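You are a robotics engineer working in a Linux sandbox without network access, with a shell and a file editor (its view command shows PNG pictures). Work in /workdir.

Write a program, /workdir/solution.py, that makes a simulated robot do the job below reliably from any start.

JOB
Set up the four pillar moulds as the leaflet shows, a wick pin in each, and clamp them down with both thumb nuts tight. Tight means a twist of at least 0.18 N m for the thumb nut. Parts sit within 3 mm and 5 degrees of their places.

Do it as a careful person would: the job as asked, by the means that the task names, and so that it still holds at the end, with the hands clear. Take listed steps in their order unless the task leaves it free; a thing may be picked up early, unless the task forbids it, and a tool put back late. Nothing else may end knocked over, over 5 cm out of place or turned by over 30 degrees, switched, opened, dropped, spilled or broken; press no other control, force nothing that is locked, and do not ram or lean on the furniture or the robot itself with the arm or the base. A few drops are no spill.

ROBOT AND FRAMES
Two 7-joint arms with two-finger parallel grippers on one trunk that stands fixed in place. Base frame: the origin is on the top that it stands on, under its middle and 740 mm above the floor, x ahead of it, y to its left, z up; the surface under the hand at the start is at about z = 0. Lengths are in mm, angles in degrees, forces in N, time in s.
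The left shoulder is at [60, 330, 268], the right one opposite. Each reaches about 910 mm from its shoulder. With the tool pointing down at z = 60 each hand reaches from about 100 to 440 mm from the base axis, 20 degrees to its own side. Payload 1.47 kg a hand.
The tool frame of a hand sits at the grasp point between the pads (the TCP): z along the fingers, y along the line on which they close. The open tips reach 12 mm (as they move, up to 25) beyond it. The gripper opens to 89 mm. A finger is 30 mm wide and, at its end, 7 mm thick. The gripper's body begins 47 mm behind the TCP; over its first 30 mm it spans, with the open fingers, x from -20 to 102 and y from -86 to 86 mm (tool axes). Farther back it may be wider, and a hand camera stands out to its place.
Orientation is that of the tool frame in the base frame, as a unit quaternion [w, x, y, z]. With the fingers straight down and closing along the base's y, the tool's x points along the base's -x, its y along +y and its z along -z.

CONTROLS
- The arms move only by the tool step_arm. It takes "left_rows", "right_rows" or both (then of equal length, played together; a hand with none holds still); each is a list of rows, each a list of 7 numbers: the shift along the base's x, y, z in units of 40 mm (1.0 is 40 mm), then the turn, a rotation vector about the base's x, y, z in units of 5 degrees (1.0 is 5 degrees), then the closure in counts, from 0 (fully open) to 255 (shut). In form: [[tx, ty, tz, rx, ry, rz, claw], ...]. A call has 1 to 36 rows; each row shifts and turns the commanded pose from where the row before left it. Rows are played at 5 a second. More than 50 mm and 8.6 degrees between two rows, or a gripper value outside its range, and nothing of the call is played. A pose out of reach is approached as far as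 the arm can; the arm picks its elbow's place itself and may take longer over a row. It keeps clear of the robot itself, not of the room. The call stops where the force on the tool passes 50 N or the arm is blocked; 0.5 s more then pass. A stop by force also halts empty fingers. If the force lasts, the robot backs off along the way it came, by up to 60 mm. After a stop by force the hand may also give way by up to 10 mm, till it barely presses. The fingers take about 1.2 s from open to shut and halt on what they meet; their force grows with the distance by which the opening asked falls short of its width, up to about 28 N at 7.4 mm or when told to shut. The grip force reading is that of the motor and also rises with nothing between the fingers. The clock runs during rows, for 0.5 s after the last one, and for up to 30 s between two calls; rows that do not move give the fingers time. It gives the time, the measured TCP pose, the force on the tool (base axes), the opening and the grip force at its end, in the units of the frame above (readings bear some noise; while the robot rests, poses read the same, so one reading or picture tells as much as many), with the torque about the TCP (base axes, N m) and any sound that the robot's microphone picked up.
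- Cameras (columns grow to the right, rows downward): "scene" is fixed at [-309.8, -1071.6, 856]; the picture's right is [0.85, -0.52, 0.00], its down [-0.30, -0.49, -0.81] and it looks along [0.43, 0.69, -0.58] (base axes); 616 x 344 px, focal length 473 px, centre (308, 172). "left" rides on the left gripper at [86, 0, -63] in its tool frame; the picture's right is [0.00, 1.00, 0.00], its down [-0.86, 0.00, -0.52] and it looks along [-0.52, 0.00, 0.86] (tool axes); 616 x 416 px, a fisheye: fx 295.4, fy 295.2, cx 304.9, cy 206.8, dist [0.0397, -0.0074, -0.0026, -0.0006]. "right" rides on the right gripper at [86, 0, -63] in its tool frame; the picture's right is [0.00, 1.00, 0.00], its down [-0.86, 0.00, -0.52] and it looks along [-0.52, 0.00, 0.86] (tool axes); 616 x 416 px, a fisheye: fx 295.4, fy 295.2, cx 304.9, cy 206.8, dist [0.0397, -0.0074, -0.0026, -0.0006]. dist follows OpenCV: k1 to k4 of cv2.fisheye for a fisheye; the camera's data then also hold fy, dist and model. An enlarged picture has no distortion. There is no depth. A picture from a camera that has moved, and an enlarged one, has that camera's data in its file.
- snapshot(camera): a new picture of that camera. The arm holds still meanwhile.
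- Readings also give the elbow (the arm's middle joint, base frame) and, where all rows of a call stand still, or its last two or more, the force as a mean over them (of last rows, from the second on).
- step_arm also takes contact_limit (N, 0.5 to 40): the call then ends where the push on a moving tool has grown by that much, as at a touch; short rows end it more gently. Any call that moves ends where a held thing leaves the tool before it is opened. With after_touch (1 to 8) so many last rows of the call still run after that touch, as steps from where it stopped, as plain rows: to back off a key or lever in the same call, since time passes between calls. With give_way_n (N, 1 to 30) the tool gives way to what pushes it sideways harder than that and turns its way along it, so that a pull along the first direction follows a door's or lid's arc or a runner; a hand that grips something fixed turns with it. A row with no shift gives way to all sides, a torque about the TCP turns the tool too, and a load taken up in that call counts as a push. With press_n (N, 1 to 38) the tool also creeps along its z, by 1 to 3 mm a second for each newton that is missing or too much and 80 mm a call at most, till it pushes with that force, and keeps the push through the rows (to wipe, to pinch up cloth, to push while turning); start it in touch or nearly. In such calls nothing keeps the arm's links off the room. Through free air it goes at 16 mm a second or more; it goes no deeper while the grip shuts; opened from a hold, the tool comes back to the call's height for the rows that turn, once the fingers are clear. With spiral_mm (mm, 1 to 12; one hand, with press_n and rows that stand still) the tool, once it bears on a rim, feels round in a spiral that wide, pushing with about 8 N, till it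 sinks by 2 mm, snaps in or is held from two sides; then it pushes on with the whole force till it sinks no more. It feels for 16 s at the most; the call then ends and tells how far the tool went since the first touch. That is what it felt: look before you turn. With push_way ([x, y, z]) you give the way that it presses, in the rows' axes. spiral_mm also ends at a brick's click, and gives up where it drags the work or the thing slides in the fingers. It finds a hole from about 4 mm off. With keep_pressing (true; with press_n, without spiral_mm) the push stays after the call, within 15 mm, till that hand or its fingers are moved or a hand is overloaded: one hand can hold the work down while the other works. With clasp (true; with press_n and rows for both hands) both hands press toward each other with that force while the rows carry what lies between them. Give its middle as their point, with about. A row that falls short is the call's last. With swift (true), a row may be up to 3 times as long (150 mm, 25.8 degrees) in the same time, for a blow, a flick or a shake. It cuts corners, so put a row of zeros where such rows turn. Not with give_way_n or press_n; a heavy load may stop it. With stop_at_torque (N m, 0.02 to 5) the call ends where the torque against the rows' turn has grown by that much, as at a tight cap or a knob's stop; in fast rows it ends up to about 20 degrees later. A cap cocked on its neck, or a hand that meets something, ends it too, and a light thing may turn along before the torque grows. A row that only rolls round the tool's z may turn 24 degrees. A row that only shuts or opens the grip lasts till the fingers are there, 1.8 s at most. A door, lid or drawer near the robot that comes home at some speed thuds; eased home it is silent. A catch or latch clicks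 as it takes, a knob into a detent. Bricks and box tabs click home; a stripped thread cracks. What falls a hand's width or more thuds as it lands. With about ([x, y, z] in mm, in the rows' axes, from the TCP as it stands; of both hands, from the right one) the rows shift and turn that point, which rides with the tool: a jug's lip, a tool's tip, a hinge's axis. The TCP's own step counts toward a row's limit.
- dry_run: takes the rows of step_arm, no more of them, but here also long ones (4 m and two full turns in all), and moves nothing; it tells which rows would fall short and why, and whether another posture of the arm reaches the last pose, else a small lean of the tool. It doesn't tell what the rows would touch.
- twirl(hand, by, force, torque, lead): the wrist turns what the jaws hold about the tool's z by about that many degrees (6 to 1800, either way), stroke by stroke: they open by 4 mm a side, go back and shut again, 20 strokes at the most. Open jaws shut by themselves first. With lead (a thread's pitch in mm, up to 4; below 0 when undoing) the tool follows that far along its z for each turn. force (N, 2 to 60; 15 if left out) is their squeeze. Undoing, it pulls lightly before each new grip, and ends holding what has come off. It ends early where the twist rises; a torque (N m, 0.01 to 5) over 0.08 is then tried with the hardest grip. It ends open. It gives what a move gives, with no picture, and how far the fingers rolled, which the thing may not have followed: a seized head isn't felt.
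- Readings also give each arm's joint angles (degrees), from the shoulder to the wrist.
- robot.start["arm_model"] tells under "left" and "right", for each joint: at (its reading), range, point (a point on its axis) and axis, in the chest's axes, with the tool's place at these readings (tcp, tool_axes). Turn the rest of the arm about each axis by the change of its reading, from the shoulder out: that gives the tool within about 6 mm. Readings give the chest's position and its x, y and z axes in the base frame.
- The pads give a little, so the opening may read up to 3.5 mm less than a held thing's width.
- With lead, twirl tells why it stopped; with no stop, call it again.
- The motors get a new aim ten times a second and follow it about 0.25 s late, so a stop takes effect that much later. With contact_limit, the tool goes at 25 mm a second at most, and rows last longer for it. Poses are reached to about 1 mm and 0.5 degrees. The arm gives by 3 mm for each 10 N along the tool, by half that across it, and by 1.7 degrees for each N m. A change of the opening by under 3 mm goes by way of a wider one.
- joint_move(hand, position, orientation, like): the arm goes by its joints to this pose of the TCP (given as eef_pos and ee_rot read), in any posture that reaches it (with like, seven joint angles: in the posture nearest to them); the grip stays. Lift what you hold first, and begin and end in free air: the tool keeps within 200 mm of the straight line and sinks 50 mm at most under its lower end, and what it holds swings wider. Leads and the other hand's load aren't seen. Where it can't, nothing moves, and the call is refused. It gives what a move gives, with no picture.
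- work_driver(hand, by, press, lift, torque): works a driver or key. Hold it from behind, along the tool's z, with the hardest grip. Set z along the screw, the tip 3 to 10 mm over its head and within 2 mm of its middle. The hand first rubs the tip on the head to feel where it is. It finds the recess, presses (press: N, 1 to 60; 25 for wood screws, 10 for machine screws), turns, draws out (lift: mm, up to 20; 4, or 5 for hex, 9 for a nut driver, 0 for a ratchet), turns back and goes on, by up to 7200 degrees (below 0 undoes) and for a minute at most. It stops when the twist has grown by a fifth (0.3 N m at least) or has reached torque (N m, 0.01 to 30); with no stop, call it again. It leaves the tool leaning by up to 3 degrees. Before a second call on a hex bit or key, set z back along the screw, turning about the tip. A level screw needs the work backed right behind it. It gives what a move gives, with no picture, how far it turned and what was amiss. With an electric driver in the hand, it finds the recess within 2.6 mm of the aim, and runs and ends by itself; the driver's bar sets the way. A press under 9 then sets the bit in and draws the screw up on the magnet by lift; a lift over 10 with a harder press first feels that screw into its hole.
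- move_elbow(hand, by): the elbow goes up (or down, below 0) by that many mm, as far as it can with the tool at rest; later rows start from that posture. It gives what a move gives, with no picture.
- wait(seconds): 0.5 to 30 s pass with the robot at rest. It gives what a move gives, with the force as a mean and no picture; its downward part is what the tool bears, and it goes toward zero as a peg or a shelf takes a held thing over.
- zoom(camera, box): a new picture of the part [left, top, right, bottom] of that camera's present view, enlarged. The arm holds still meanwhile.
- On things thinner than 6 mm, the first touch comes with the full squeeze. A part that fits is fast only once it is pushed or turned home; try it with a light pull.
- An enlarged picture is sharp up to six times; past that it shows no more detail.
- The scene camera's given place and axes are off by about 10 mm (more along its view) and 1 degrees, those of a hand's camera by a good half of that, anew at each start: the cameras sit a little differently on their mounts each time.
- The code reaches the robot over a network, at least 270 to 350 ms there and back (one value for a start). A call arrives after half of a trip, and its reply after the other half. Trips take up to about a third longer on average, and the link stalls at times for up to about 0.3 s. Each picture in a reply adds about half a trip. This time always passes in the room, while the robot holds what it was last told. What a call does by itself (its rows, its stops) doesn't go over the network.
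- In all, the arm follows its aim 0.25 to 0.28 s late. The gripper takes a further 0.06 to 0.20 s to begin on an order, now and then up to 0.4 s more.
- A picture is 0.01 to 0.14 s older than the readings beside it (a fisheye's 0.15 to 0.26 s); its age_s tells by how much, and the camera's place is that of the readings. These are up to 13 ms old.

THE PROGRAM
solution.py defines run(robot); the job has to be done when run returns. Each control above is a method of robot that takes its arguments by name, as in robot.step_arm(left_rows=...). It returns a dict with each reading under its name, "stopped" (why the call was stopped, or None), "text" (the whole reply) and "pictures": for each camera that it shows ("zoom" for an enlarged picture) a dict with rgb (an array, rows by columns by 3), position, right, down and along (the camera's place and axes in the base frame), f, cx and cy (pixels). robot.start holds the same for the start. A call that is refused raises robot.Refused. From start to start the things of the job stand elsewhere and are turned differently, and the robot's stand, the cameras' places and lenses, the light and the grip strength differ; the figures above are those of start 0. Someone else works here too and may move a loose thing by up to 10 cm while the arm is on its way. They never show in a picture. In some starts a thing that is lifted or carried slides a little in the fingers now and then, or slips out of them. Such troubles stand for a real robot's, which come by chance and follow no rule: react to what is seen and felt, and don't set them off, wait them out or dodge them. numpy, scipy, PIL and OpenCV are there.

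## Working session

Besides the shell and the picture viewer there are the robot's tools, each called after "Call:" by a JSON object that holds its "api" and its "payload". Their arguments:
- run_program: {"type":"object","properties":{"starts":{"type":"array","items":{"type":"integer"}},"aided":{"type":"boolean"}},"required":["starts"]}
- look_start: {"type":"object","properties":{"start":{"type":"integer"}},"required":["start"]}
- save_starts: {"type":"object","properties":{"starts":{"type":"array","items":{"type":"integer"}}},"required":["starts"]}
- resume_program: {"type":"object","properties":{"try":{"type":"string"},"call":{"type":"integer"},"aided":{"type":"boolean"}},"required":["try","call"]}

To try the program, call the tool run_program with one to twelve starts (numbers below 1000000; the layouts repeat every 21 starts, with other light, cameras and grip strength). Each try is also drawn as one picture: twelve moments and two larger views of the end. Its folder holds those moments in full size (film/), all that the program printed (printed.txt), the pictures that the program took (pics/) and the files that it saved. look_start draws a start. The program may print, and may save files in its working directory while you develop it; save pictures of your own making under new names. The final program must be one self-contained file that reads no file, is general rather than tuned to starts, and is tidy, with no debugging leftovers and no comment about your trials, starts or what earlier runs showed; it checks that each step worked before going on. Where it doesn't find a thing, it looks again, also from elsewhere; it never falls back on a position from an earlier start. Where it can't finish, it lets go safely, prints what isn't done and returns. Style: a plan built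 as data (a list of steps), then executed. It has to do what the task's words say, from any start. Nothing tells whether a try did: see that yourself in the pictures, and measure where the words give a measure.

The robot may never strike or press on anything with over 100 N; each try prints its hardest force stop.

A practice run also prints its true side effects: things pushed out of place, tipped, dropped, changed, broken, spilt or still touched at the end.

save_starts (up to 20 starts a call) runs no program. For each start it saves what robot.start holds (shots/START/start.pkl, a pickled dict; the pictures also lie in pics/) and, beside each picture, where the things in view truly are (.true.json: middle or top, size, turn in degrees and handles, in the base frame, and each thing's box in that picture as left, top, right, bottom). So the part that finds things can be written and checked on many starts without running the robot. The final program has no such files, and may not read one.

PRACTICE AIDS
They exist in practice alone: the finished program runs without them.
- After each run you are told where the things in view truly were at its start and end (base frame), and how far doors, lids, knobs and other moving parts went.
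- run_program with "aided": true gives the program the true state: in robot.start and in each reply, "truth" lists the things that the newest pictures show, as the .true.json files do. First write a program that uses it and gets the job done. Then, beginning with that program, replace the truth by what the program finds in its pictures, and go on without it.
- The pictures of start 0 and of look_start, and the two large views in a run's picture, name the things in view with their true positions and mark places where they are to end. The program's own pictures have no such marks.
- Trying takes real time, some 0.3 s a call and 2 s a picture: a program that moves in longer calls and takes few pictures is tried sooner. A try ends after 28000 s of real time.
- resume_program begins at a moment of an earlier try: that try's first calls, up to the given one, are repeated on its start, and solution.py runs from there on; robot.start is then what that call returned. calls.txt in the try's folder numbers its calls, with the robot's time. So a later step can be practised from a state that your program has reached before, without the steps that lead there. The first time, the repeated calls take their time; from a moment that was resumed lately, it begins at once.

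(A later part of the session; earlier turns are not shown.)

```bash
cd /workdir; cat src/h_hands.py src/e_arm.py src/k_plan.py
```

```text
# --------------------------------------------------- carrying and setting down

MIRROR = {"left": 1, "right": -1}
SAFE_Z = 118.0       # finger tips at this height pass over every loose part
PIN_SWING = 2.3      # from the camera, a pin's disc that has swung farther looks just like one that has slid


class Unclear(Trouble):
    """A picture does not tell how a part sits in the fingers."""


class Astray(Trouble):
    """A part is not where it was thought to be."""

    def __init__(self, part, how="is not where it was"):
        super().__init__(f"the {part} {how}")
        self.part = part


def rest_pose(side):
    return tool_pose([200, 700 * MIRROR[side], 380], -110 * MIRROR[side])


class Hands:
    """Both arms, one at work and the other out of the way, and what the working one holds."""

    def __init__(self, robot, scene):
        self.link, self.scene = Link(robot), scene
        self.arms = {side: Arm(self.link, side) for side in SIDES}
        self.arm = None
        self.load = self.hold = None       # the part in the hand, and its pose in the tool frame
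        self.failed = []                   # the grasps that were tried in vain

    @property
    def side(self):
        return self.arm and self.arm.side

    def unfold(self):
        """Bring both arms from wherever they are to their rest poses."""
        for arm in self.arms.values():
            arm.move(Pose([*arm.pose.at[:2], max(arm.pose.at[2], 360)], arm.pose.axes))
        waiting = [side for side in SIDES[::-1] if not self.arms[side].jump(rest_pose(side))]
        if not all(self.arms[side].jump(rest_pose(side)) for side in waiting):
            raise Trouble("the arms found no way to their rest poses")

    def park(self):
        """Take the working arm out of the way, and leave it in an easy posture."""
        arm = self.arm
        if arm and (not self.try_travel(rest_pose(arm.side)) or arm.is_wound_up(15)):
            self.rise(380)
            if not arm.jump(rest_pose(arm.side)) and apart(arm.pose.at, rest_pose(arm.side).at) > 20:
                raise Trouble(f"the {arm.side} arm found no way aside")
        self.arm = None

    def use(self, side):
        if self.arm is not self.arms[side] or self.arm.is_wound_up(55):
            log("park", self.arm and (self.arm.side, self.arm.reading("joint angles")), quiet=self.arm is not self.arms[side])
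            self.park()
        self.arm = self.arms[side]

    def rise(self, height):
        """Go straight up."""
        pose = self.arm.pose
        if pose.at[2] < height:
            self.arm.play(self.arm.rows_along([pose.shifted(UP * min(20, height - pose.at[2]))], 10))
            outward = (pose.at - SHOULDER[self.side]) * [1, 1, 0]
            at = pose.at + unit(outward) * 20 * (np.linalg.norm(outward) < 150)
            self.arm.play(self.arm.rows_along([Pose([*at[:2], height], pose.axes)]))

    def withdraw(self):
        """Lift the hand clear; fingers that hold no known load are first opened a little."""
        if self.arm:
            if self.load is None and self.arm.claw > 250:
                self.arm.set_fingers(min(self.arm.opening + 14, FULL_OPENING))
            self.rise(250 if self.load else 200)

    def body(self):
        """Points all over the hand and its load, in the tool frame."""
        points = hand_points(round(max(self.arm.opening, FULL_OPENING - CLAW_STEP * self.arm.claw)), 10)
        return np.vstack([points, self.hold.apply(surface(self.load.hulls(), 8))]) if self.load else points

    def route(self, goal, onward=()):
        """A clear way to a pose from which the arm can go on through the `onward` poses, or None."""
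        arm = self.arm
        for poses in islice(routes(self.scene, arm.side, arm.pose, goal, self.body(), self.load), 4):
            if arm.reaches([*poses[::1 + len(poses) // (28 - len(onward))], *poses[-2:], *onward]):
                return poses
        return None

    def try_travel(self, goal, onward=()):
        poses = self.route(goal, onward)
        if poses:
            self.arm.move(*poses)
            self.arm.lift_elbow()
        return bool(poses)

    def travel(self, goal):
        if not self.try_travel(goal):
            raise Trouble(f"the {self.arm.side} arm found no route")

    def look_at(self, points, yaws, height=75.0):
        """An enlarged picture of these points from above, with the first of the tool yaws that will do; or None."""
        side = self.arm.side
        self.arm.aim_fingers(FULL_OPENING)
        middle = np.array([*(points.min(axis=0) + points.max(axis=0))[:2] / 2, max(points[:, 2].max() + height, 175)])
        middle += unit((middle - SHOULDER[side]) * [1, 1, 0]) * max(INNER_REACH - apart(middle, SHOULDER[side]), 0)
        for yaw in yaws:
            goal = tool_pose(middle + turn_z(yaw) @ [15, 0, 0], yaw)
            if 8 < spin(side, goal) < 352 and self.scene.room(goal.apply(self.body()), self.scene.blocks()) > 10 \
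                    and self.try_travel(goal):
                return self.arm.zoom(points)
        return None

    def sight(self, part, pick, least):
        """Find a part under the hand anew; gives the view and the pose for the grip, moved along with the part."""
        view = self.arm.snapshot()
        freedoms, spans = (ways(pick, "y"), [2]) if part.kind == "bar" else (FLAT, [5, 5])
        found = fit(part.shape, part.pose, [view], freedoms, spans, self.scene.blocks_near(part, part.pose.at))
        log("see", part, found.pose.at - part.pose.at, found.quality, view=view, items=[(part.shape, found.pose)])
        if found.share < 0.15:       # it is hidden from here
            return view, pick
        if found.quality < least:
            raise Astray(part)
        if found.quality > 0.5:
            pick, part.pose = pick.shifted(found.pose.at - part.pose.at), found.pose
        return view, pick

    def approach(self, options):
        """Go over the part by the first of the grasps that the arm can carry through, and give that one."""
        options = sorted(options, key=lambda grasp: grasp.cost + 15 * sum(map(grasp.is_like, self.failed)))
        first = options[0].side
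        for grasp in [*[option for option in options if option.side == first][:5], *options[:12]]:
            self.use(grasp.side)
            self.arm.aim_fingers(open_width(grasp.part, grasp.play))
            lowest = grasp.pick.apply(self.body())[:, 2].min()
            onward = [grasp.pick]
            if grasp.drop:
                onward += [*arc(grasp.side, grasp.pick, grasp.drop, 230, 0)[::6], grasp.drop.shifted(UP * 90), grasp.drop]
            if self.try_travel(grasp.pick.shifted(UP * (max(SAFE_Z, grasp.part.top + 10) - lowest)), onward):
                log("==", grasp.part, grasp.side, grasp.cost, tool_yaw(grasp.pick), 180 - grasp.pick.lean, self.link.readings["time"], self.arm.reading("joint angles").round())
                return grasp
        return None

    def take(self, grasp, review, least):
        """Take a part from the pose over it, if it shows there with the `least` quality; `review` is given that view."""
        part, arm = grasp.part, self.arm
        self.failed.append(grasp)
        view, pick = self.sight(part, grasp.pick, least)
        review(view, part)
        over = UP * (part.top + 8 - pick.apply(self.body())[:, 2].min())
        if arm.pose.at[2] > (pick.at + over)[2] + 30:
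            arm.move(pick.shifted(over))
            _, pick = self.sight(part, pick, 0.6 * least)
        arm.settle(pick.shifted(over), 0.7)
        if arm.feel(pick, 6):
            log("bump", arm.pose.at - pick.at, arm.reading("ft_force"))
            if arm.pose.at[2] > pick.at[2] + 2.5:
                raise Astray(part)
            arm.move(arm.pose.shifted(0.5 * UP))
        arm.settle(Pose([*pick.at[:2], arm.pose.at[2]], pick.axes), 1.1)
        arm.set_fingers(0)
        log("grip", arm.opening, arm.reading("finger_force"), arm.pose.at - pick.at, arm.reading("ft_force"))
        if abs(arm.opening + 1.2 - part.width) > 3.2:
            raise Astray(part)
        self.load, self.hold = part, part.hold_in(arm.pose)
        self.failed.pop()
        arm.move(arm.pose.shifted(UP * 12), stride=6)

    @property
    def load_pose(self):
        return self.arm.pose @ self.hold

    def holds_on(self):
        return self.arm.opening > self.load.width - 4

    def measure_load(self):
        """Find how the part sits in the fingers now, as it may have slid.  Of the bar, too little shows for that."""
        part, points = self.load, self.load.outline(self.load_pose)
        if not self.holds_on():
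            raise Astray(part)
        if part.kind == "bar":
            return
        view = self.arm.zoom(np.vstack([points, points - UP * 14]))
        view.open_pixels = view.frame_mask()
        tool, shape = view.tool, HELD_PIN_SHAPE if part.kind == "pin" else part.shape
        pads, across = tool.apply(UP * 12), tool.axes[:, 1]
        names = {"pin": "zy", "nut": "zyY"}.get(part.kind, "zyYx")     # what the picture can tell apart

        def attempt(names, slide, rock, span):
            pose = Pose(pads - UP * slide, turn(across * rock)) @ (tool @ self.hold).shifted(-pads)
            freedoms = dict(z=SHIFT_Z, y=ways(tool, "y")[0], x=ways(tool, "x")[0], Y=turning(across, pads, pose))
            spans = dict(z=span, y=0.2 * span * (part.kind == "pin"), x=0.6 * span, Y=span)
            return fit(shape, pose, [view], [freedoms[name] for name in names], [spans[name] for name in names], guesses=3)

        if part.kind == "pin":
            found = attempt("yY", 0, 0, 5)
            hold = tool.inverse() @ found.pose
            log("swing", hold.at - self.hold.at, found.quality, view=view, items=[(shape, found.pose)])
            if found.quality > 0.6 and -7 < hold.at[0] - self.hold.at[0] < PIN_SWING:
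                self.hold = hold
                return
        slides = [slide for slide in (0, 7, 14, 21, 28) if slide <= part.height * 0.8 + 4]
        fits = [attempt(names, 0, 0, 0)]
        if fits[0].quality < 0.85:
            fits += [attempt(names, slide, 0, 5) for slide in slides]
        if max(found.quality for found in fits) < (0.5 if part.kind == "pin" else 0.85):
            fits += [attempt("zyY" if part.kind == "pin" else names, slide, rock, 5)
                     for slide in slides[:2] for rock in (0, 8, -8)]
        found = max(fits, key=lambda found: found.quality - 0.06 * min(np.linalg.norm(found.pose.at - fits[0].pose.at), 1.4))
        log("hold", (tool.inverse() @ found.pose).at - self.hold.at, turn_between(self.hold.axes, (tool.inverse() @ found.pose).axes), fits[0].quality, found.quality, view=view, items=[(shape, found.pose)])
        if found.quality >= 0.5:
            self.hold = tool.inverse() @ found.pose
        if found.quality < 0.5 or part.kind == "pin":
            raise Unclear(f"the {part} does not sit well in the fingers")

    def look_past_load(self, points):
        """An enlarged picture of these points, with the load blanked from it."""
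        view = self.arm.zoom(points)
        view.blank(view.open_pixels, self.load.hulls(), self.load_pose)
        return view

    def tool_for(self, seat, like):
        """The tool pose near `like` that brings the load upright onto a seat."""
        held = like @ self.hold
        axes = turn(unit(np.cross(held.axes[:, 2], UP)) * held.lean) @ held.axes
        if self.load.kind == "bar":
            axes = turn_z(held.yaw + wrap(2 * (seat.yaw - held.yaw)) / 2)
        return Pose(seat.at, axes) @ self.hold.inverse()

    def let_go(self):
        """Open the fingers and draw them off the load, first sideways if it leans on one of them."""
        part, arm = self.load, self.arm
        part.pose, self.load = self.load_pose, None
        rolled = abs(arm.pose.axes[2, 1]) > 0.3
        start = arm.pose.shifted(-arm.pose.axes[:, 2] * [22, 22, 8] * rolled)
        arm.set_fingers(open_width(part, 2 if rolled else 5))
        clear = start.shifted(UP * (part.top + 6 - start.apply(self.body())[:, 2].min()))
        arm.play(arm.rows_along([start, clear][not rolled:], 3 if rolled else 12) + [[0, 0, 0.6, 0, 0, 0, arm.claw]])

    def resting(self, spot, axes):
        """The pose in which a tool of this orientation brings its load down on a spot of the table."""
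        load = Pose(0 * UP, axes) @ self.hold
        fingers = hand_points(open_width(self.load, 3), 5) @ axes[2]
        low = min(self.load.outline(load)[:, 2].min(), fingers.min() - 1.2)
        return Pose([*(spot - load.apply(UP * self.load.height / 2))[:2], -low], axes)

    def put_aside(self):
        """Set the load down on a free spot of the table; if not upright, then so that it can be righted from there."""
        part, scene, side = self.load, self.scene, self.side
        body, blocks = self.hold.apply(surface(part.hulls(), 8)), scene.blocks([part])

        def drops(spot, quarters, axes):
            tools = [self.resting(spot, turn_z(yaw) @ axes) for yaw in range(0, 360, 10)]
            tools = [tool for tool in tools if tool.apply(body)[:, 2].min() < 9 and scene.room(tool.apply(body) + UP, blocks) > 15]
            for tool, _ in sorted(rated(scene, part, side, tools, 3, spot), key=lambda option: option[1])[::4]:
                part.pose = (tool @ self.hold).shifted(-UP * tool.apply(body)[:, 2].min())
                if not quarters or any(grasp.cost < QUARTER_COST * quarters - 25 for grasp in grasps(scene, part, None, (40, 50), side)):
                    yield spot, tool

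        for quarters, axes in landings(part, self.hold):
            options = (islice(drops(spot, quarters, axes), 2) for spot in free_spots(scene, part, side)[:90:3])
            for spot, drop in islice(chain.from_iterable(options), 8):
                if self.try_travel(drop.shifted(UP * 65), [drop]):
                    return self.lower_onto(spot, drop)
        raise Trouble(f"there is no place to put the {part} down")

    def lower_onto(self, spot, drop):
        part, arm = self.load, self.arm
        try:
            self.measure_load()
        except Unclear:
            pass                                  # it is let down by touch all the same
        options = [turn_z(tool_yaw(drop)) @ axes for _, axes in landings(part, self.hold)]
        options = [axes for axes in options if np.linalg.norm(turn_between(axes, drop.axes)) < 12] or [drop.axes]
        down = self.resting(spot, options[0])
        arm.move(down.shifted(UP * 30), stride=25)
        arm.settle(down.shifted(UP * 30), 0.8)
        standing = part.outline(down @ self.hold)[:, 2].min() < 0.5 or part.kind == "bar"
        arm.feel(down.shifted(-UP * (down.apply(hand_points(round(part.width), 5))[:, 2].min() + 1) * standing), 4, 2.5)
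        log("down", arm.pose.at - down.at, part.outline(self.load_pose)[:, 2].min(), arm.reading("ft_force"))
        if not self.holds_on():
            raise Astray(part)
        self.let_go()
        part.pose = part.pose.shifted(-UP * part.outline(part.pose)[:, 2].min())
        if part.kind == "bar":
            part.pose = Pose(part.middle * [1, 1, 0], turn_z(part.pose.yaw))


# ------------------------------------------------------------------ the arms

SIDES = ("left", "right")
OTHER = {"left": "right", "right": "left"}
SHOULDER = {"left": np.array([60.0, 330, 268]), "right": np.array([60.0, -330, 268])}
JOINT_SIGNS = {"left": np.array([-1, 1, -1, 1, -1, 1, -1]), "right": np.ones(7)}
JOINT_RANGES = np.array([[-175, 175], [-116, 118], [-175, 175], [-3, 181], [-175, 175], [-95, 178], [-175, 175]])
ROBOT_BLOCKS = [Block(np.zeros(3), 52, 48), Block(np.array([5.0, 0, 0]), 12, 125, (38, 18)),     # mast and columns
                *(Block(at, radius, top) for at in SHOULDER.values() for radius, top in ((64, 16), (48, 330)))]
UPPER_ARM, FOREARM, WRIST = np.array([52.5, 0, 293]), np.array([-77.5, 0, 342.5]), np.array([-76, 0, 246.8])
CLAW_STEP = 0.349        # mm of opening for each count of closure


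class Trouble(Exception):
    """A step did not go as it should have."""


class Stuck(Exception):
    """The job cannot go on."""


def tool_pose(at, yaw, tilt=0.0):
    """The tool pointing down; at yaw 0 its camera is on the robot's side, and a tilt lifts the camera."""
    return Pose(at, turn_z(yaw) @ turn_y(tilt) @ POINTING_DOWN)


@dataclass
class Posture:
    joints: np.ndarray
    strain: float
    elbow_height: float


def posture(side, pose):
    """The easiest elbow-up posture for a tool pose, or None."""
    def about(axis, angles):
        return Rotation.from_rotvec(np.outer(angles, np.eye(3)[axis])).as_matrix()

    def dot(a, b):
        return np.sum(a * b, axis=1, keepdims=True)

    def frame(first, second):
        return np.stack([first, second, np.cross(first, second)], axis=2)

    roll = np.radians(np.tile(np.arange(-168, 169, 3.0), 2))
    branch = np.repeat([1, -1], len(roll) // 2)[:, None]
    hand = pose.axes @ np.diag([-1, -1, 1]) @ about(2, -roll)
    wrist = pose.at - hand @ WRIST - SHOULDER[side]
    bend = (dot(wrist, wrist)[:, 0] - UPPER_ARM @ UPPER_ARM - FOREARM @ FOREARM) \
        / (2 * np.linalg.norm(UPPER_ARM) * np.linalg.norm(FOREARM))
    elbow = np.arccos(np.clip(bend, -1, 1)) + np.arctan2(*UPPER_ARM[::2]) - np.arctan2(*FOREARM[::2])
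    forearm = about(1, elbow)
    line, own_line = unit(wrist), unit(UPPER_ARM + forearm @ FOREARM)
    own_side = forearm[:, :, 2] - dot(forearm[:, :, 2], own_line) * own_line
    pitch_axis = hand[:, :, 1] - dot(hand[:, :, 1], line) * line
    swing = -dot(forearm[:, :, 2], own_line) * dot(hand[:, :, 1], line) \
        / np.sqrt(dot(own_side, own_side) * dot(pitch_axis, pitch_axis) + 1e-12)
    sideways = np.clip(swing, -1, 1) * unit(pitch_axis) \
        + branch * np.sqrt(np.clip(1 - swing ** 2, 0, 1)) * np.cross(line, unit(pitch_axis))
    upper = frame(line, sideways) @ frame(own_line, unit(own_side)).transpose(0, 2, 1)
    rest = (upper @ forearm).transpose(0, 2, 1) @ hand
    way = np.where(upper[:, 2, 0] > 0, -1, 1)
    joints = np.degrees(np.column_stack([
        np.arctan2(way * upper[:, 1, 2], way * upper[:, 0, 2]), way * np.arccos(np.clip(upper[:, 2, 2], -1, 1)),
        np.arctan2(way * upper[:, 2, 1], -way * upper[:, 2, 0]), elbow,
        np.arctan2(-rest[:, 0, 1], rest[:, 1, 1]), np.arctan2(-rest[:, 2, 0], rest[:, 2, 2]), roll]))
    usable = (np.abs(bend) < 0.995) & (np.abs(swing[:, 0]) <= 1) & ((upper @ UPPER_ARM)[:, 2] > 60) \
        & np.all((joints > JOINT_RANGES[:, 0] + 2) & (joints < JOINT_RANGES[:, 1] - 2), axis=1)
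    if not usable.any():
        return None
    size = np.abs(joints[usable])
    strain = size[:, 2] + size[:, 4] + 3 * np.maximum(size[:, 3] - 170, 0) + 2 * np.maximum(45 - size[:, 3], 0) \
        + np.maximum(size[:, 6] - 150, 0)
    best = np.flatnonzero(usable)[np.argmin(strain)]
    return Posture(joints[best] * JOINT_SIGNS[side], strain.min(), SHOULDER[side][2] + upper[best, 2] @ UPPER_ARM)


class Link:
    """The way to the robot; it keeps the newest readings."""

    def __init__(self, robot):
        self.robot, self.readings = robot, robot.start

    def call(self, control, **arguments):
        reply = getattr(self.robot, control)(**arguments)
        if "left_eef_pos" in reply:
            self.readings = reply
        return reply


class Arm:
    """One arm with its gripper and camera.  Poses are in the frame that the cameras agree on."""

    def __init__(self, link, side):
        self.link, self.side = link, side
        self.mount = Mount()
        self.claw = 0.0
        self.biases = []
        self.lens = link.readings["pictures"][side]
        self.view_of(self.lens)

    def reading(self, name):
        return np.array(self.link.readings[f"{self.side}_{name}"], float)

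    @property
    def bias(self):
        return np.mean(self.biases, axis=0) + self.mount.error[6:]

    @property
    def pose(self):
        axes = Rotation.from_quat(np.roll(self.reading("ee_rot"), -1)).as_matrix()
        return Pose(self.reading("eef_pos") + self.bias, axes)

    @property
    def opening(self):
        return float(self.reading("grip_width"))

    @property
    def sag(self):
        """How much lower the elbow is than it need be."""
        best = posture(self.side, self.pose)
        return best.elbow_height - self.reading("elbow")[2] if best else 0.0

    def is_wound_up(self, by):
        """Whether the elbow has drifted so many degrees farther round than it need be."""
        joints, best = np.abs(self.reading("joint angles")), posture(self.side, self.pose)
        return best is None or joints[0] > 140 or joints[2] > abs(best.joints[2]) + by or self.sag > 3 * by

    def lift_elbow(self):
        if self.sag > 80:
            was = self.sag
            self.link.call("move_elbow", hand=self.side, by=float(self.sag))
            log("elbow", was, self.sag, self.reading("joint angles"), self.link.readings["stopped"])

    def view_of(self, picture):
        view = View(picture, self.mount, self.opening)
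        self.biases.append(view.tool.at - self.mount.error[6:] - self.reading("eef_pos"))
        return view

    def snapshot(self):
        return self.view_of(self.link.call("snapshot", camera=self.side)["pictures"][self.side])

    def zoom(self, points):
        """An enlarged picture that takes in these points."""
        camera = (self.pose @ CAMERA_ON_TOOL).shifted(-self.mount.error[6:])
        whole = View({**self.lens, "position": camera.at, **dict(zip(("right", "down", "along"), camera.axes.T))},
                     self.mount)
        limit = np.array(whole.rgb.shape[1::-1])
        pixels = np.clip(whole.project(points), 0, limit)
        half = np.clip(np.ptp(pixels, axis=0).max() / 2 + 6, 50, limit[1] / 2)
        middle = np.clip((pixels.min(axis=0) + pixels.max(axis=0)) / 2, half, limit - half)
        box = [int(value) for value in (*(middle - half), *(middle + half))]
        return self.view_of(self.link.call("zoom", camera=self.side, box=box)["pictures"]["zoom"])

    def rows_along(self, poses, stride=42.0, swing=8.0):
        """Rows for step_arm that lead from the present pose through these poses."""
        poses = [self.pose, *poses]
        moves = np.array([[*(b.at - a.at), *turn_between(a.axes, b.axes)] for a, b in zip(poses, poses[1:])])
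        lengths = np.maximum(np.linalg.norm(moves[:, :3], axis=1) / stride, np.linalg.norm(moves[:, 3:], axis=1) / swing)
        rows = []
        for move, count in zip(moves, np.maximum(np.ceil(lengths), 1).astype(int)):
            rows += [[*(move[:3] / count / 40), *(move[3:] / count / 5), self.claw]] * count
        return [[float(value) for value in row] for row in rows]

    def play(self, rows, **options):
        """Play rows; tells why they were stopped, if they were."""
        for first in range(0, len(rows), 36):
            reply = self.link.call("step_arm", **{f"{self.side}_rows": rows[first:first + 36]}, **options)
            if reply["stopped"]:
                log("stopped", reply["stopped"], reply.get("sound"), quiet="contact_limit" in options)
                return reply["stopped"]
        return None

    def still(self, count=1, **options):
        return self.play([[0, 0, 0, 0, 0, 0, self.claw]] * count, **options)

    def move(self, *poses, stride=42.0, swing=8.0):
        """Go through free air."""
        stopped = self.play(self.rows_along(poses, stride, swing))
        if stopped or np.linalg.norm(self.pose.at - poses[-1].at) > 8:
            log("short", self.pose.at, poses[-1].at, self.reading("joint angles"), self.link.readings["text"][-200:].replace("\n", " "))
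            raise Trouble(f"the {self.side} arm did not get through ({stopped})")

    def feel(self, pose, limit, stride=4.0):
        """Go toward a pose till the tool meets something; tells whether it did."""
        return self.play(self.rows_along([pose], stride, 2.0), contact_limit=limit) is not None

    def settle(self, pose, within=0.35):
        """Take out what the last move fell short by."""
        for gain in (1.0, 0.7, 0.7):
            now = self.pose
            change = np.concatenate([pose.at - now.at, turn_between(now.axes, pose.axes)])
            if np.linalg.norm(change * [1, 1, 0.4, 1.2, 1.2, 1.2]) < within:
                return
            self.move(now.nudged(gain * change))

    def reaches(self, poses):
        """Whether the arm could go through these poses."""
        rows = self.rows_along(poses, 1000.0, 90.0)
        reply = self.link.call("dry_run", **{f"{self.side}_rows": rows})
        log("dry", len(rows), reply["text"][:300], quiet="fall short" not in reply["text"])
        return "fall short" not in reply["text"]

    def jump(self, pose):
        """Go by the joints into the easiest posture for a pose in free air; tells whether it could."""
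        best = posture(self.side, pose)
        if best is None:
            return False
        try:
            reply = self.link.call("joint_move", hand=self.side, position=(pose.at - self.bias).tolist(),
                                   orientation=np.roll(Rotation.from_matrix(pose.axes).as_quat(), 1).tolist(),
                                   like=best.joints.tolist())
        except self.link.robot.Refused:
            return False
        if reply["stopped"]:
            raise Trouble(f"the {self.side} arm did not get through ({reply['stopped']})")
        return True

    def twirl(self, degrees, **options):
        """Screw what lies between the fingers in or out; tells why that stopped early, if it did."""
        reply = self.link.call("twirl", hand=self.side, by=float(degrees), lead=float(np.sign(degrees) * PITCH), **options)
        log("twirl", degrees, reply.get("fingers rolled"), reply["stopped"], reply.get("heard"), self.pose.at, self.opening, reply["time"])
        self.aim_fingers(max(self.opening, 42))
        return reply["stopped"]

    def aim_fingers(self, opening):
        """The opening that the next rows ask for."""
        self.claw = float(np.clip((FULL_OPENING - opening) / CLAW_STEP, 0, 255))

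    def set_fingers(self, opening):
        self.aim_fingers(opening)
        self.still()


# ------------------------------------------------------------------ the plan

@dataclass(eq=False)
class Step:
    action: object       # the method of Job that does it
    kind: str
    place: object = None
    done: bool = False

    def __str__(self):
        where = {-STUD_AT: " at the red end", STUD_AT: " at the blue end", None: ""}.get(self.place, f" of the {self.place} mould")
        return f"{self.action.__name__.replace('_', ' ')} the {self.kind}{where}"


def make_plan():
    """The leaflet's steps.  The nuts are tightened in turn, and the first once more."""
    return [*(Step(Job.set_in, kind, colour) for kind in ("foot", "pin", "tube", "cap") for colour in COLOURS),
            Step(Job.set_in, "bar"),
            *(Step(action, "nut", stud) for stud in (-STUD_AT, STUD_AT) for action in (Job.screw_on, Job.run_down)),
            *(Step(Job.tighten, "nut", stud) for stud in (STUD_AT, -STUD_AT, STUD_AT))]


ATTEMPTS = 6


def remaining(job, plan):
    """The steps still to do; one whose part is no longer in its place is open again."""
    for step in plan:
        step.done = (step.kind, step.place) in job.filled and (step.done or step.action in (Job.set_in, Job.screw_on))
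    return [step for step in plan if not step.done]


def work(job, plan):
    """Do the first open step till none is left."""
    failures = dict.fromkeys(plan, 0)
    trouble = None
    while remaining(job, plan):
        step = remaining(job, plan)[0]
        try:
            if trouble:
                job.recover(trouble)
                trouble = None
            else:
                log("STEP", step, job=job)
                step.action(job, step.kind, step.place)
                step.done = True
                job.vouched.clear()
        except Trouble as new:
            print(f"{step}: {new}")
            log("TROUBLE", new)
            trouble = new
            failures[step] += 1
            if failures[step] >= ATTEMPTS:
                raise Stuck(f"could not {step}") from new


def clear_away(hands, refused):
    """Put down what is still held, and take the hands out of the way, as far as that can be done."""
    def put_down():
        if hands.load and hands.holds_on():
            hands.put_aside()

    def set_down_here():
        if hands.load and hands.holds_on():
            hands.arm.feel(hands.arm.pose.shifted(-UP * hands.arm.pose.at[2]), 4)
            hands.let_go()
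        hands.load = None

    for action in (hands.withdraw, put_down, set_down_here, hands.withdraw, hands.park):
        try:
            action()
        except (Trouble, refused) as reason:
            print(f"While clearing away: {reason}.")


def run(robot):
    job, plan = Job(robot), make_plan()
    try:
        survey(job.hands)
        work(job, plan)
    except (Stuck, Trouble, robot.Refused) as reason:
        print(f"Stopped: {reason}.")
    clear_away(job.hands, robot.Refused)
    undone = dict.fromkeys(map(str, remaining(job, plan)))
    print(f"Not done: {'; '.join(undone)}." if undone else "The moulds are set up and clamped.")
```

```bash
cd /workdir; cat src/f_survey.py src/i_survey.py
```

```text
# ------------------------------------------------------------ finding things

HUES = {"red": (2, 12), "yellow": (48, 13), "green": (135, 30), "blue": (224, 14)}     # middle and half width
CELL = 2.0
MAP_X, MAP_Y = np.arange(-120, 781, CELL), np.arange(-720, 721, CELL)
MAP = np.stack(np.broadcast_arrays(MAP_X[None], MAP_Y[:, None], 0.0), -1)
SIGHT = 420.0        # how far to the side a camera still sees well
SURE = 0.55          # the quality of a fit that can be believed


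def from_above(view, image, z, stride=1):
    """A view's image drawn onto the level z of the map, and where it is seen well."""
    grid = MAP[::stride, ::stride] + UP * z
    near = np.hypot(*(grid - view.eye.at).T[:2]).T < SIGHT
    pixels = np.full((*near.shape, 2), -9.0)
    pixels[near] = view.project(grid[near])
    return view.sample(image, pixels), view.shows(pixels)


def grey_shares(view):
    """Each pixel's shares of red, green and blue, with the colour cast of the light taken out."""
    rgb = np.float32(view.rgb) + 3
    shares = rgb / rgb.mean(axis=2, keepdims=True)
    greyish = (np.ptp(shares, axis=2) < 0.35) & (rgb[..., 1] > 70)
    return shares / np.median(shares[greyish], axis=0) if greyish.any() else shares


def tint(view, colour):
    """How clearly each pixel has this colour, from 0 to 1."""
    hue, saturation, _ = cv2.split(cv2.cvtColor(grey_shares(view), cv2.COLOR_RGB2HSV))
    middle, width = HUES[colour]
    return np.clip((saturation - 0.15) / 0.2, 0, 1) * np.clip((width - np.abs(wrap(hue - middle))) / 6 + 1, 0, 1)


def edge_field(views, z, channel):
    """The edges that the views agree on at level z, as complex numbers.

    Their angle is that of the gradient; for the grey channel it is doubled, so that the sign drops out.
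    """
    total, count = 0, 0.7
    for view in views:
        value, seen = from_above(view, tint(view, channel) if channel in HUES else np.float32(view.rgb).mean(axis=2), z)
        slope = cv2.Sobel(value, -1, 1, 0) + 1j * cv2.Sobel(value, -1, 0, 1)
        size = np.abs(slope) + 1e-6
        edge = slope / (size + (1.2 if channel in HUES else cv2.blur(value, (9, 9)) / 4 + 10))
        seen = ndimage.binary_erosion(seen)
        total = total + seen * (edge * slope / size if channel == "grey" else edge)
        count = count + seen
    return total / count


def match(edges, shape, half, yaw, blur):
    """How well a circle (half = radius) or a rectangle (half = two half sides) fits at each cell.

    Of a rectangle's long sides, the one that fits less well counts.
    """
    reach = int((np.linalg.norm(half) + 3 * blur) / CELL) + 2
    local = np.stack(np.meshgrid(*[np.arange(-reach, reach + 1) * CELL] * 2), -1) @ turn_z(yaw)[:2, :2]
    gap = np.linalg.norm(local, axis=2) - half[0] if len(half) == 1 else outside(*(np.abs(local) - half).T).T
    normal = np.gradient(gap, axis=1) + 1j * np.gradient(gap, axis=0)
    normal = normal / (np.abs(normal) + 1e-6)
    weight = np.exp(-0.5 * (gap / blur) ** 2)
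    kernel = (normal ** 2 if shape.channel == "grey" else -shape.sign * normal) * weight / weight.sum()
    sides = [kernel * (local[..., 1] * sign > 0) for sign in (-1, 1)] if len(half) == 2 and half[1] < half[0] else [kernel]
    return np.min([sum(cv2.filter2D(np.float32(take(edges)), -1, np.float32(take(side)), borderType=cv2.BORDER_CONSTANT)
                       for take in (np.real, np.imag)) for side in sides], axis=0)


def best_places(edges, shape, half, count, blur=1.6, yaws=(0,)):
    """The poses on the table at which an outline fits best."""
    score, best_yaw = np.full(edges.shape, -1, np.float32), np.zeros(edges.shape)
    for yaw in yaws:
        fitness = match(edges, shape, np.array(half), yaw, blur)
        best_yaw[fitness > score] = yaw
        score = np.maximum(score, fitness)
    keep_off = np.maximum(np.array(half * 2) * 1.3 if len(half) == 1 else (max(half[0] * 0.15, 30), half[1] * 0.15), 14) / CELL
    places = []
    for _ in range(count):
        row, column = np.unravel_index(np.argmax(score), score.shape)
        places.append(Pose(MAP[row, column], turn_z(best_yaw[row, column])))
        cv2.ellipse(score, ((int(column), int(row)), tuple(2 * keep_off), best_yaw[row, column]), -1, -1)
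    return places


def nearest_views(views, pose, count=5):
    """The views that show a place best."""
    at = pose.at[None] + UP * 10
    showing = [view for view in views if view.shows(view.project(at))[0] and apart(view.eye.at, pose.at) < SIGHT]
    return sorted(showing, key=lambda view: np.linalg.norm(view.eye.at - pose.at) / view.focal[0])[:count]


def ways(pose, *names):
    """Freedoms for a fit: shifts along a pose's own axes (x, y, z) and turns about them (X, Y, Z)."""
    return [np.roll([*pose.axes[:, "xyz".index(name.lower())], 0, 0, 0], 3 * name.isupper()) for name in names]


def turning(axis, point, pose):
    """The freedom of a pose to turn about an axis through a point."""
    return [*np.cross(np.radians(axis), pose.at - point), *axis]


def has_spokes(views, place, colour):
    """Whether the ring at a place is a cap: its three spokes make the brightness swing round it."""
    angle = np.radians(np.arange(0, 360, 5))
    circle = place.at + np.column_stack([np.cos(angle), np.sin(angle), 0 * angle]) * (RING_RADIUS[colour] + 0.5) / 2 + UP * 14
    swings = []
    for view in nearest_views(views, place, 3):
        level = np.log(view.sample(view.rgb, view.project(circle)) + 15.0)
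        swings.append(np.abs(np.exp(3j * np.outer([1, 2], angle)) @ level).sum(axis=0).max() / len(angle))
    return np.median(swings or [0]) > 0.11


def is_black(views, place):
    """Whether the thing at a place is without colour, as a nut is."""
    points = place.at + np.array([[8, 0, 18], [-8, 0, 18], [0, 8, 18], [0, -8, 18]])
    colours = [view.sample(view.rgb, view.project(points)).mean(axis=0) for view in nearest_views(views, place, 3)]
    return bool(colours) and np.median([np.ptp(rgb) / (rgb.max() + 25) for rgb in colours]) < 0.24


def has_its_colour(part, pose, views):
    """Whether a foot's or a cap's colour shows where it would be at this pose."""
    insides = [view.blank(np.ones_like(view.open_pixels), part.hulls(), pose, 0) == 0 for view in views]
    return any(tint(view, part.colour)[inside].sum() > 0.25 * inside.sum() for view, inside in zip(views, insides))


def round_places(part, views, free, floor=0.0):
    """Places on a floor where a round part may stand."""
    level, radius, count = {"tube": (90, part.radius - 1.3, 4), "pin": (3, DISC_RADIUS, 24),
                            "nut": (14, NUT_RADIUS, 10)}.get(part.kind, (14, part.radius, 3))
    places = best_places(edge_field(views, floor + level, part.shape.channel) * free, part.shape, (radius,), count)
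    return [place.shifted(UP * floor) for place in places if part.kind != "nut" or is_black(views, place)]


def guesses(part, views, free):
    """Poses that a part may stand in, on the cells that are `free`, with the freedoms and spans to try them by."""
    shape = part.shape
    if part.kind == "plate":
        places = best_places(edge_field(views, 14, "light") * free, shape, PLATE_HALF, 4, 3, range(0, 180, 3))
        return [(place @ Pose(0 * UP, turn_z(flip)), ways(place, *"xyZ"), [14, 5, 2]) for place in places for flip in (0, 180)]
    if part.kind == "bar":
        places = best_places(edge_field(views, 22, "grey") * free, shape, BAR_HALF, 5, 2.5, range(0, 180, 2))
        return [(part.centred(place.shifted(UP * (rest + 7)), turn([roll, 0, 0])), ways(place, *"xyZzY"), [12, 5, 1.5, 0, 0])
                for place in places for rest in (0, 7, 14) for roll in (0, 90)]
    places = round_places(part, views, free)
    if part.kind in RINGS:
        places = [fit(shape, place, nearest_views(views, place), FLAT, [10, 10]).pose for place in places]
        places = [place for place in places if has_spokes(views, place, part.colour) == (part.kind == "cap")]
    return [(place, FLAT, [6, 6]) for place in places]


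def falls(part, views, free, floor):
    """Like `guesses`, for a round part that may have fallen onto a floor."""
    found = [(place, FLAT, [6, 6]) for place in round_places(part, views, free, floor)[:8]]
    if part.kind in ("pin", "tube"):
        level, lean, flips = (floor + 6, 96, (0, 180)) if part.kind == "pin" else (floor + part.radius, 90, (0,))
        for look in (Shape(), Shape("light", 1), Shape("light", -1)):       # any edges, or a bright or a dark stripe
            edges = edge_field(views, level, look.channel) * free
            found += [(part.centred(place.shifted(UP * level), turn_z(flip) @ turn_y(lean)), ways(place, *"xyZz"), [16, 4, 4, 4])
                      for place in best_places(edges, look, (part.height / 2, part.radius), 4, 2, range(0, 180, 5)) for flip in flips]
    return found


def likely_poses(part, views, others, free):
    """Where a part may have got to, clear of the `others`; the likeliest first."""
    plate = next(other for other in others if other.kind == "plate")
    views = [view.without([other for other in others if other is not plate]) for view in views]
    on_plate = plate.blocks()[0].beside(MAP)
    if part.kind == "bar":
        tries = guesses(part, views, free)
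    else:
        near_plate = free & (np.abs(on_plate) > 5) & (on_plate < part.height / 2)
        tries = falls(part, views, free & (on_plate > 5), 0) + falls(part, views, near_plate, plate.height)
        if part.kind == "pin":       # it may bridge other parts
            tries += falls(part, views, free, plate.height + 8)
    fits = [fit(part.shape, pose, nearest_views(views, pose), freedoms, spans) for pose, freedoms, spans in tries]
    poses = []
    for found in sorted(fits, key=lambda found: -found.quality * found.share):
        log("likely", part, part.middle_at(found.pose), found.pose.lean, found.quality, found.share, quiet=len(poses) > 3)
        if found.quality > 0.2 and all(apart(part.middle_at(found.pose), part.middle_at(pose)) > 25 for pose in poses):
            poses.append(found.pose)
    return poses


def lie_of(part, views, blocks):
    """The fit of a part in close views of about its place, whichever way up it lies."""
    level = Pose(part.middle * [1, 1, 0], turn_z(part.pose.yaw))
    if part.kind == "bar":
        poses = [part.pose] + [part.centred(level.shifted(UP * z), turn([roll, pitch, 0]))
                               for roll in (0, 90) for z, pitch in ((7.5, 0), (21, 0), (15, 3), (15, -3))]
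        poses += [fit(part.shape, pose, views, ways(level, *"xyZ"), [6, 10, 4], blocks).pose for pose in poses]
        return max((fit(part.shape, pose, views, ways(level, *"xyzZYX"), [4, 3, 3, 0, 0, 0], blocks) for pose in poses),
                   key=lambda found: found.quality)

    def attempt(pose, shift, swing):
        turns = [turning(axis, part.middle_at(pose), pose) for axis in pose.axes.T[:2]]
        return fit(part.shape, pose, views, [*FLAT, SHIFT_Z, *turns], [shift] * 3 + [swing] * 2, blocks, guesses=2)

    def merit(found):       # the underside has fewer edges, and so fits more easily
        sunk = part.outline(found.pose)[:, 2].min() < -3
        return found.quality * min(found.share / 0.8, 1) - 0.12 * (found.pose.lean > 60 and not slender) - sunk

    slender = part.kind in ("pin", "tube")
    fits = [attempt(part.pose, 7, 0)]
    if merit(fits[0]) < 0.8:
        ends = [part.pose] if slender and part.upright else [part.pose, part.flipped(part.pose)]
        poses = ends[1:] + [end.shifted(UP * 16) for end in ends]
        if not slender:
            edge = level.shifted(UP * (part.outline(part.pose)[:, 2].min() + part.radius))
            poses += [part.centred(edge, turn_z(yaw) @ turn_y(90)) for yaw in range(0, 360, 30)]
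        elif not part.upright:       # it may lean on something
            level_axis = unit(np.cross(UP, part.pose.axes[:, 2]))
            poses += [part.centred(Pose(part.middle + UP * abs(pitch) * 0.8), turn(level_axis * pitch) @ end.axes)
                      for end in ends[:1 + (part.kind == "pin")] for pitch in (-32, -16, 16, 32)]
        fits += [attempt(pose, 10, 0) for pose in poses]
        fits += [attempt(found.pose, 5, 14) for found in sorted(fits, key=merit)[-3:]]
    return max(fits, key=merit)


def locate(parts, views, others=(), free=True):
    """Find these parts in the views, clear of the `others`; returns those that were not found."""
    blocks = [block for other in others for block in other.blocks()]
    free = free & np.all([block.beside(MAP) > 2 for block in blocks] + [np.ones(MAP.shape[:2], bool)], axis=0)
    fits = []
    for name, part in {str(part): part for part in parts}.items():
        for pose, freedoms, spans in guesses(part, views, free):
            fits.append((name, fit(part.shape, pose, nearest_views(views, pose), freedoms, spans, blocks)))
    missing, taken = list(parts), list(others)
    for name, found in sorted(fits, key=lambda item: -item[1].quality):
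        part = next((part for part in missing if str(part) == name), None)
        if part and found.quality > SURE - 0.1 * (part.kind in RINGS) and not any(other.overlaps(found.pose) for other in taken):
            part.pose = found.pose
            log("found", part, found.pose.at, found.pose.lean, found.quality)
            missing.remove(part)
            taken.append(part)
    return missing


def learn_mounts(mounts, views, rings, passes):
    """Calibrate the cameras on coloured parts; each pass has a span to search and the least quality that counts."""
    for span, least in passes:
        sightings = []
        for part in rings:
            fits = [fit(part.shape, part.pose, [view], FLAT, [span, span])
                    for view in nearest_views(views, part.pose, len(views))]
            sightings.append((part, [found.scans[0] for found in fits if found.quality > least
                                     and found.scans[0].share > 0.8 and found.scans[0].scale < 1.9]))
        calibrate(mounts, [(part, scans) for part, scans in sightings if len(scans) > 1])
    for view in views:
        view.open_pixels = view.mask_hand()


def rough_rings(views):
    """Places of the feet and caps, as far as they show before the cameras are calibrated."""
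    return [Part("cap" if has_spokes(views, place, colour) else "foot", colour, place) for colour in COLOURS
            for place in best_places(edge_field(views, 12, colour), shape_of("cap", colour), (RING_RADIUS[colour],), 2, 4)]


def find_leaflet(views):
    """The pose of the middle of the leaflet's lower edge: the one on which most of its outline is found."""
    edges = edge_field(views, 0, "grey") * (MAP[..., 0] > 250) * (np.abs(MAP[..., 1]) < 330)
    lines = best_places(edges, LEAFLET_SHAPE, (0.1, LEAFLET_HALF), 16, 2, range(-20, 21, 2))
    places = [line @ Pose([0, along, 0]) for line in lines for along in (-100, -50, 0, 50, 100)]
    fits = [fit(LEAFLET_SHAPE, place, nearest_views(views, place, 6), ways(place, *"xyZ"), [4, 30, 1]) for place in places]
    return max(fits, key=lambda found: found.quality ** 2 * found.points).pose


def clear_of_leaflet(leaflet, points):
    """How far places on the table are from the leaflet's stand and the wall behind it."""
    back, along, _ = np.moveaxis(leaflet.inverse().apply(points), -1, 0)
    return np.minimum(outside(-back, np.abs(along) - LEAFLET_HALF), leaflet.at[0] + LEAFLET_DEPTH - points[..., 0])


def bare_table(view, shaded):
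    """The pixels that show nothing but table: its colour, and no edge but for soft shadows where it is `shaded`."""
    level = cv2.GaussianBlur(np.log(np.float32(view.rgb) + 25), (0, 0), 1.0)
    slope = np.hypot(cv2.Sobel(level, -1, 1, 0), cv2.Sobel(level, -1, 0, 1)).max(axis=2)
    colourful = np.ptp(cv2.blur(grey_shares(view), (3, 3)), axis=2) > 0.3
    smooth = view.open_pixels * ((slope < np.where(shaded, 0.5, 0.2)) & ~colourful)
    smooth = cv2.morphologyEx(smooth, cv2.MORPH_OPEN, np.ones((3, 3)))
    _, labels, stats, _ = cv2.connectedComponentsWithStats(smooth, connectivity=4)
    return np.uint8(smooth & (stats[:, cv2.CC_STAT_AREA] > 6000)[labels])


class Clutter:
    """The room that other things may take up: all that no camera has seen past onto the bare table."""

    STRIDE, LEVEL, LEVELS = 2, 12.0, 26

    def __init__(self):
        self.map = MAP[::self.STRIDE, ::self.STRIDE]
        self.ground = (self.map[..., 0] > 0) & np.all([block.beside(self.map) > 22 for block in ROBOT_BLOCKS], axis=0)
        self.counts = np.zeros((self.LEVELS, 3, *self.ground.shape), np.int16)
        self.solid = self.distances = None

    def carve(self, views, parts, leaflet):
        """Count how often each cell is seen against something unknown, the bare table and something known."""
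        for view in views:
            rest = view.blank(np.ones_like(view.open_pixels), [LEAFLET_SHAPE.samples[:, 0]], leaflet, 4)
            lit = np.ones_like(rest)
            for part in parts:
                view.blank(rest, part.hulls(), part.pose, 5)
                view.blank(lit, [hull * [1, 1, 0] for hull in part.hulls()], part.pose, 30)
            picture = np.uint8(np.where(rest, bare_table(view, lit == 0), 2))
            for level, counts in enumerate(self.counts):
                image, shown = from_above(view, picture, level * self.LEVEL, self.STRIDE)
                counts += shown & (image == np.arange(3)[:, None, None])
        self.forget([])

    def forget(self, blocks):
        """Clear the cells on which these blocks stand."""
        for block in blocks:
            self.ground &= block.beside(self.map) > 8
        blocked, bare, known = self.counts.transpose(1, 0, 2, 3)
        solid = (bare < np.clip((bare + blocked) / 3, 1, 2)) & ((blocked > 0) | (known == 0))
        solid[0] = ndimage.binary_opening(solid[0] & self.ground, np.ones((3, 3)))
        self.solid = np.pad(np.logical_and.accumulate(solid), ((0, 3), (0, 0), (0, 0)))
        self.distances = ndimage.distance_transform_edt(~self.solid, (self.LEVEL, *[CELL * self.STRIDE] * 2))

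    def under(self, values, points):
        """The values that a map like its own has under these points."""
        cells = (points - self.map[0, 0]) / (CELL * self.STRIDE)
        return ndimage.map_coordinates(values, cells.T[1::-1], order=0, mode="nearest")

    def distance(self, points):
        cells = (points - self.map[0, 0]) / [CELL * self.STRIDE, CELL * self.STRIDE, self.LEVEL]
        return ndimage.map_coordinates(self.distances, np.moveaxis(cells, -1, 0)[::-1], order=1, mode="nearest")


# ---------------------------------------------------------------- the survey

STATIONS = [(330, 520, 200), (130, 560, 130), (450, 430, 60), (590, 400, 180), (330, 250, 180), (170, 100, 170),
            (350, 0, 90), (430, 130, 20)]        # x, y and tool yaw of the left camera; the right one's are mirrored
STATION_Z, STATION_TILT = 410.0, 20.0


def station_pose(side, station, twist):
    x, y, yaw = station
    tool = tool_pose(np.zeros(3), (yaw + twist) * MIRROR[side], STATION_TILT)
    return tool.shifted([x, y * MIRROR[side], STATION_Z] - tool.apply(CAMERA_ON_TOOL.at))


def station_views(hands, twist=0, near=None, count=2 * len(STATIONS)):
    """Pictures from over the table: from all stations, or from those nearest to a point."""
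    poses = [(side, station_pose(side, station, twist)) for side in SIDES[::-1] for station in STATIONS]
    if near is not None:
        reach = sorted(apart(pose.at, near) for _, pose in poses)[count - 1]
        poses = [(side, pose) for side, pose in poses if apart(pose.at, near) <= reach]
    views = []
    for side, pose in sorted(poses, key=lambda item: hands.arms[item[0]] is not hands.arm):
        hands.use(side)
        hands.arm.aim_fingers(FULL_OPENING)
        if hands.try_travel(pose):
            views.append(hands.arm.snapshot())
            log("station", side, view=views[-1])
    return views


def close_views(hands, side):
    """Enlarged pictures of one coloured part from all round, to calibrate a camera on."""
    hands.use(side)
    rings = [part for part in hands.scene.parts if part.kind in RINGS]
    views = []
    for ring in sorted(rings, key=lambda ring: apart(ring.pose.at, (270, 30 * MIRROR[side])))[:3]:
        direction = heading(ring.pose.at - SHOULDER[side])
        points = ring.pose.apply(np.concatenate(ring.hulls()) * 1.3)
        for angle in (30, 130, 230, 330):
            view = hands.look_at(points, [direction + angle], 160)
            if view and fit(ring.shape, ring.pose, [view], FLAT, [5, 5]).quality > 0.5:
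                views.append(view)
                log("close", side, view=view, items=[(ring.shape, ring.pose)])
        if len(views) >= 3:
            break
    return views


def survey(hands):
    """Calibrate the cameras and find the kit, the leaflet and whatever else takes up room."""
    scene, mounts = hands.scene, [arm.mount for arm in hands.arms.values()]
    hands.unfold()
    views = station_views(hands)
    rings = rough_rings(views)
    learn_mounts(mounts, views, rings, ((16, 0.3), (6, 0.5), (3, 0.7)))
    groups = [[Part(kind, colour) for kind in RINGS for colour in COLOURS], [Part("plate")],
              [Part("tube", colour) for colour in COLOURS], [Part("bar")], [Part("pin") for _ in range(4)],
              [Part("nut") for _ in range(2)]]
    parts, scene.leaflet = [], find_leaflet(views)
    for twist in (35, -35, None):
        for index, group in enumerate(groups):
            groups[index] = locate(group, views, parts, clear_of_leaflet(scene.leaflet, MAP) > 10)
            parts += [part for part in group if part not in groups[index]]
        missing = [str(part) for group in groups for part in group]
        if not missing:
            break
        if twist is None:
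            raise Stuck(f"not found: {', '.join(missing)}")
        views += station_views(hands, twist)
    scene.parts = parts
    log("leaflet", scene.leaflet.at, scene.leaflet.yaw)
    scene.carve(views)
    for side in sorted(SIDES, key=lambda side: side != hands.arm.side):
        views += close_views(hands, side)
    learn_mounts(mounts, views, [part for part in parts if part.kind in RINGS], ((5, 0.6), (1.5, 0.7)))
    log("mounts", *[mount.error for mount in mounts])
```

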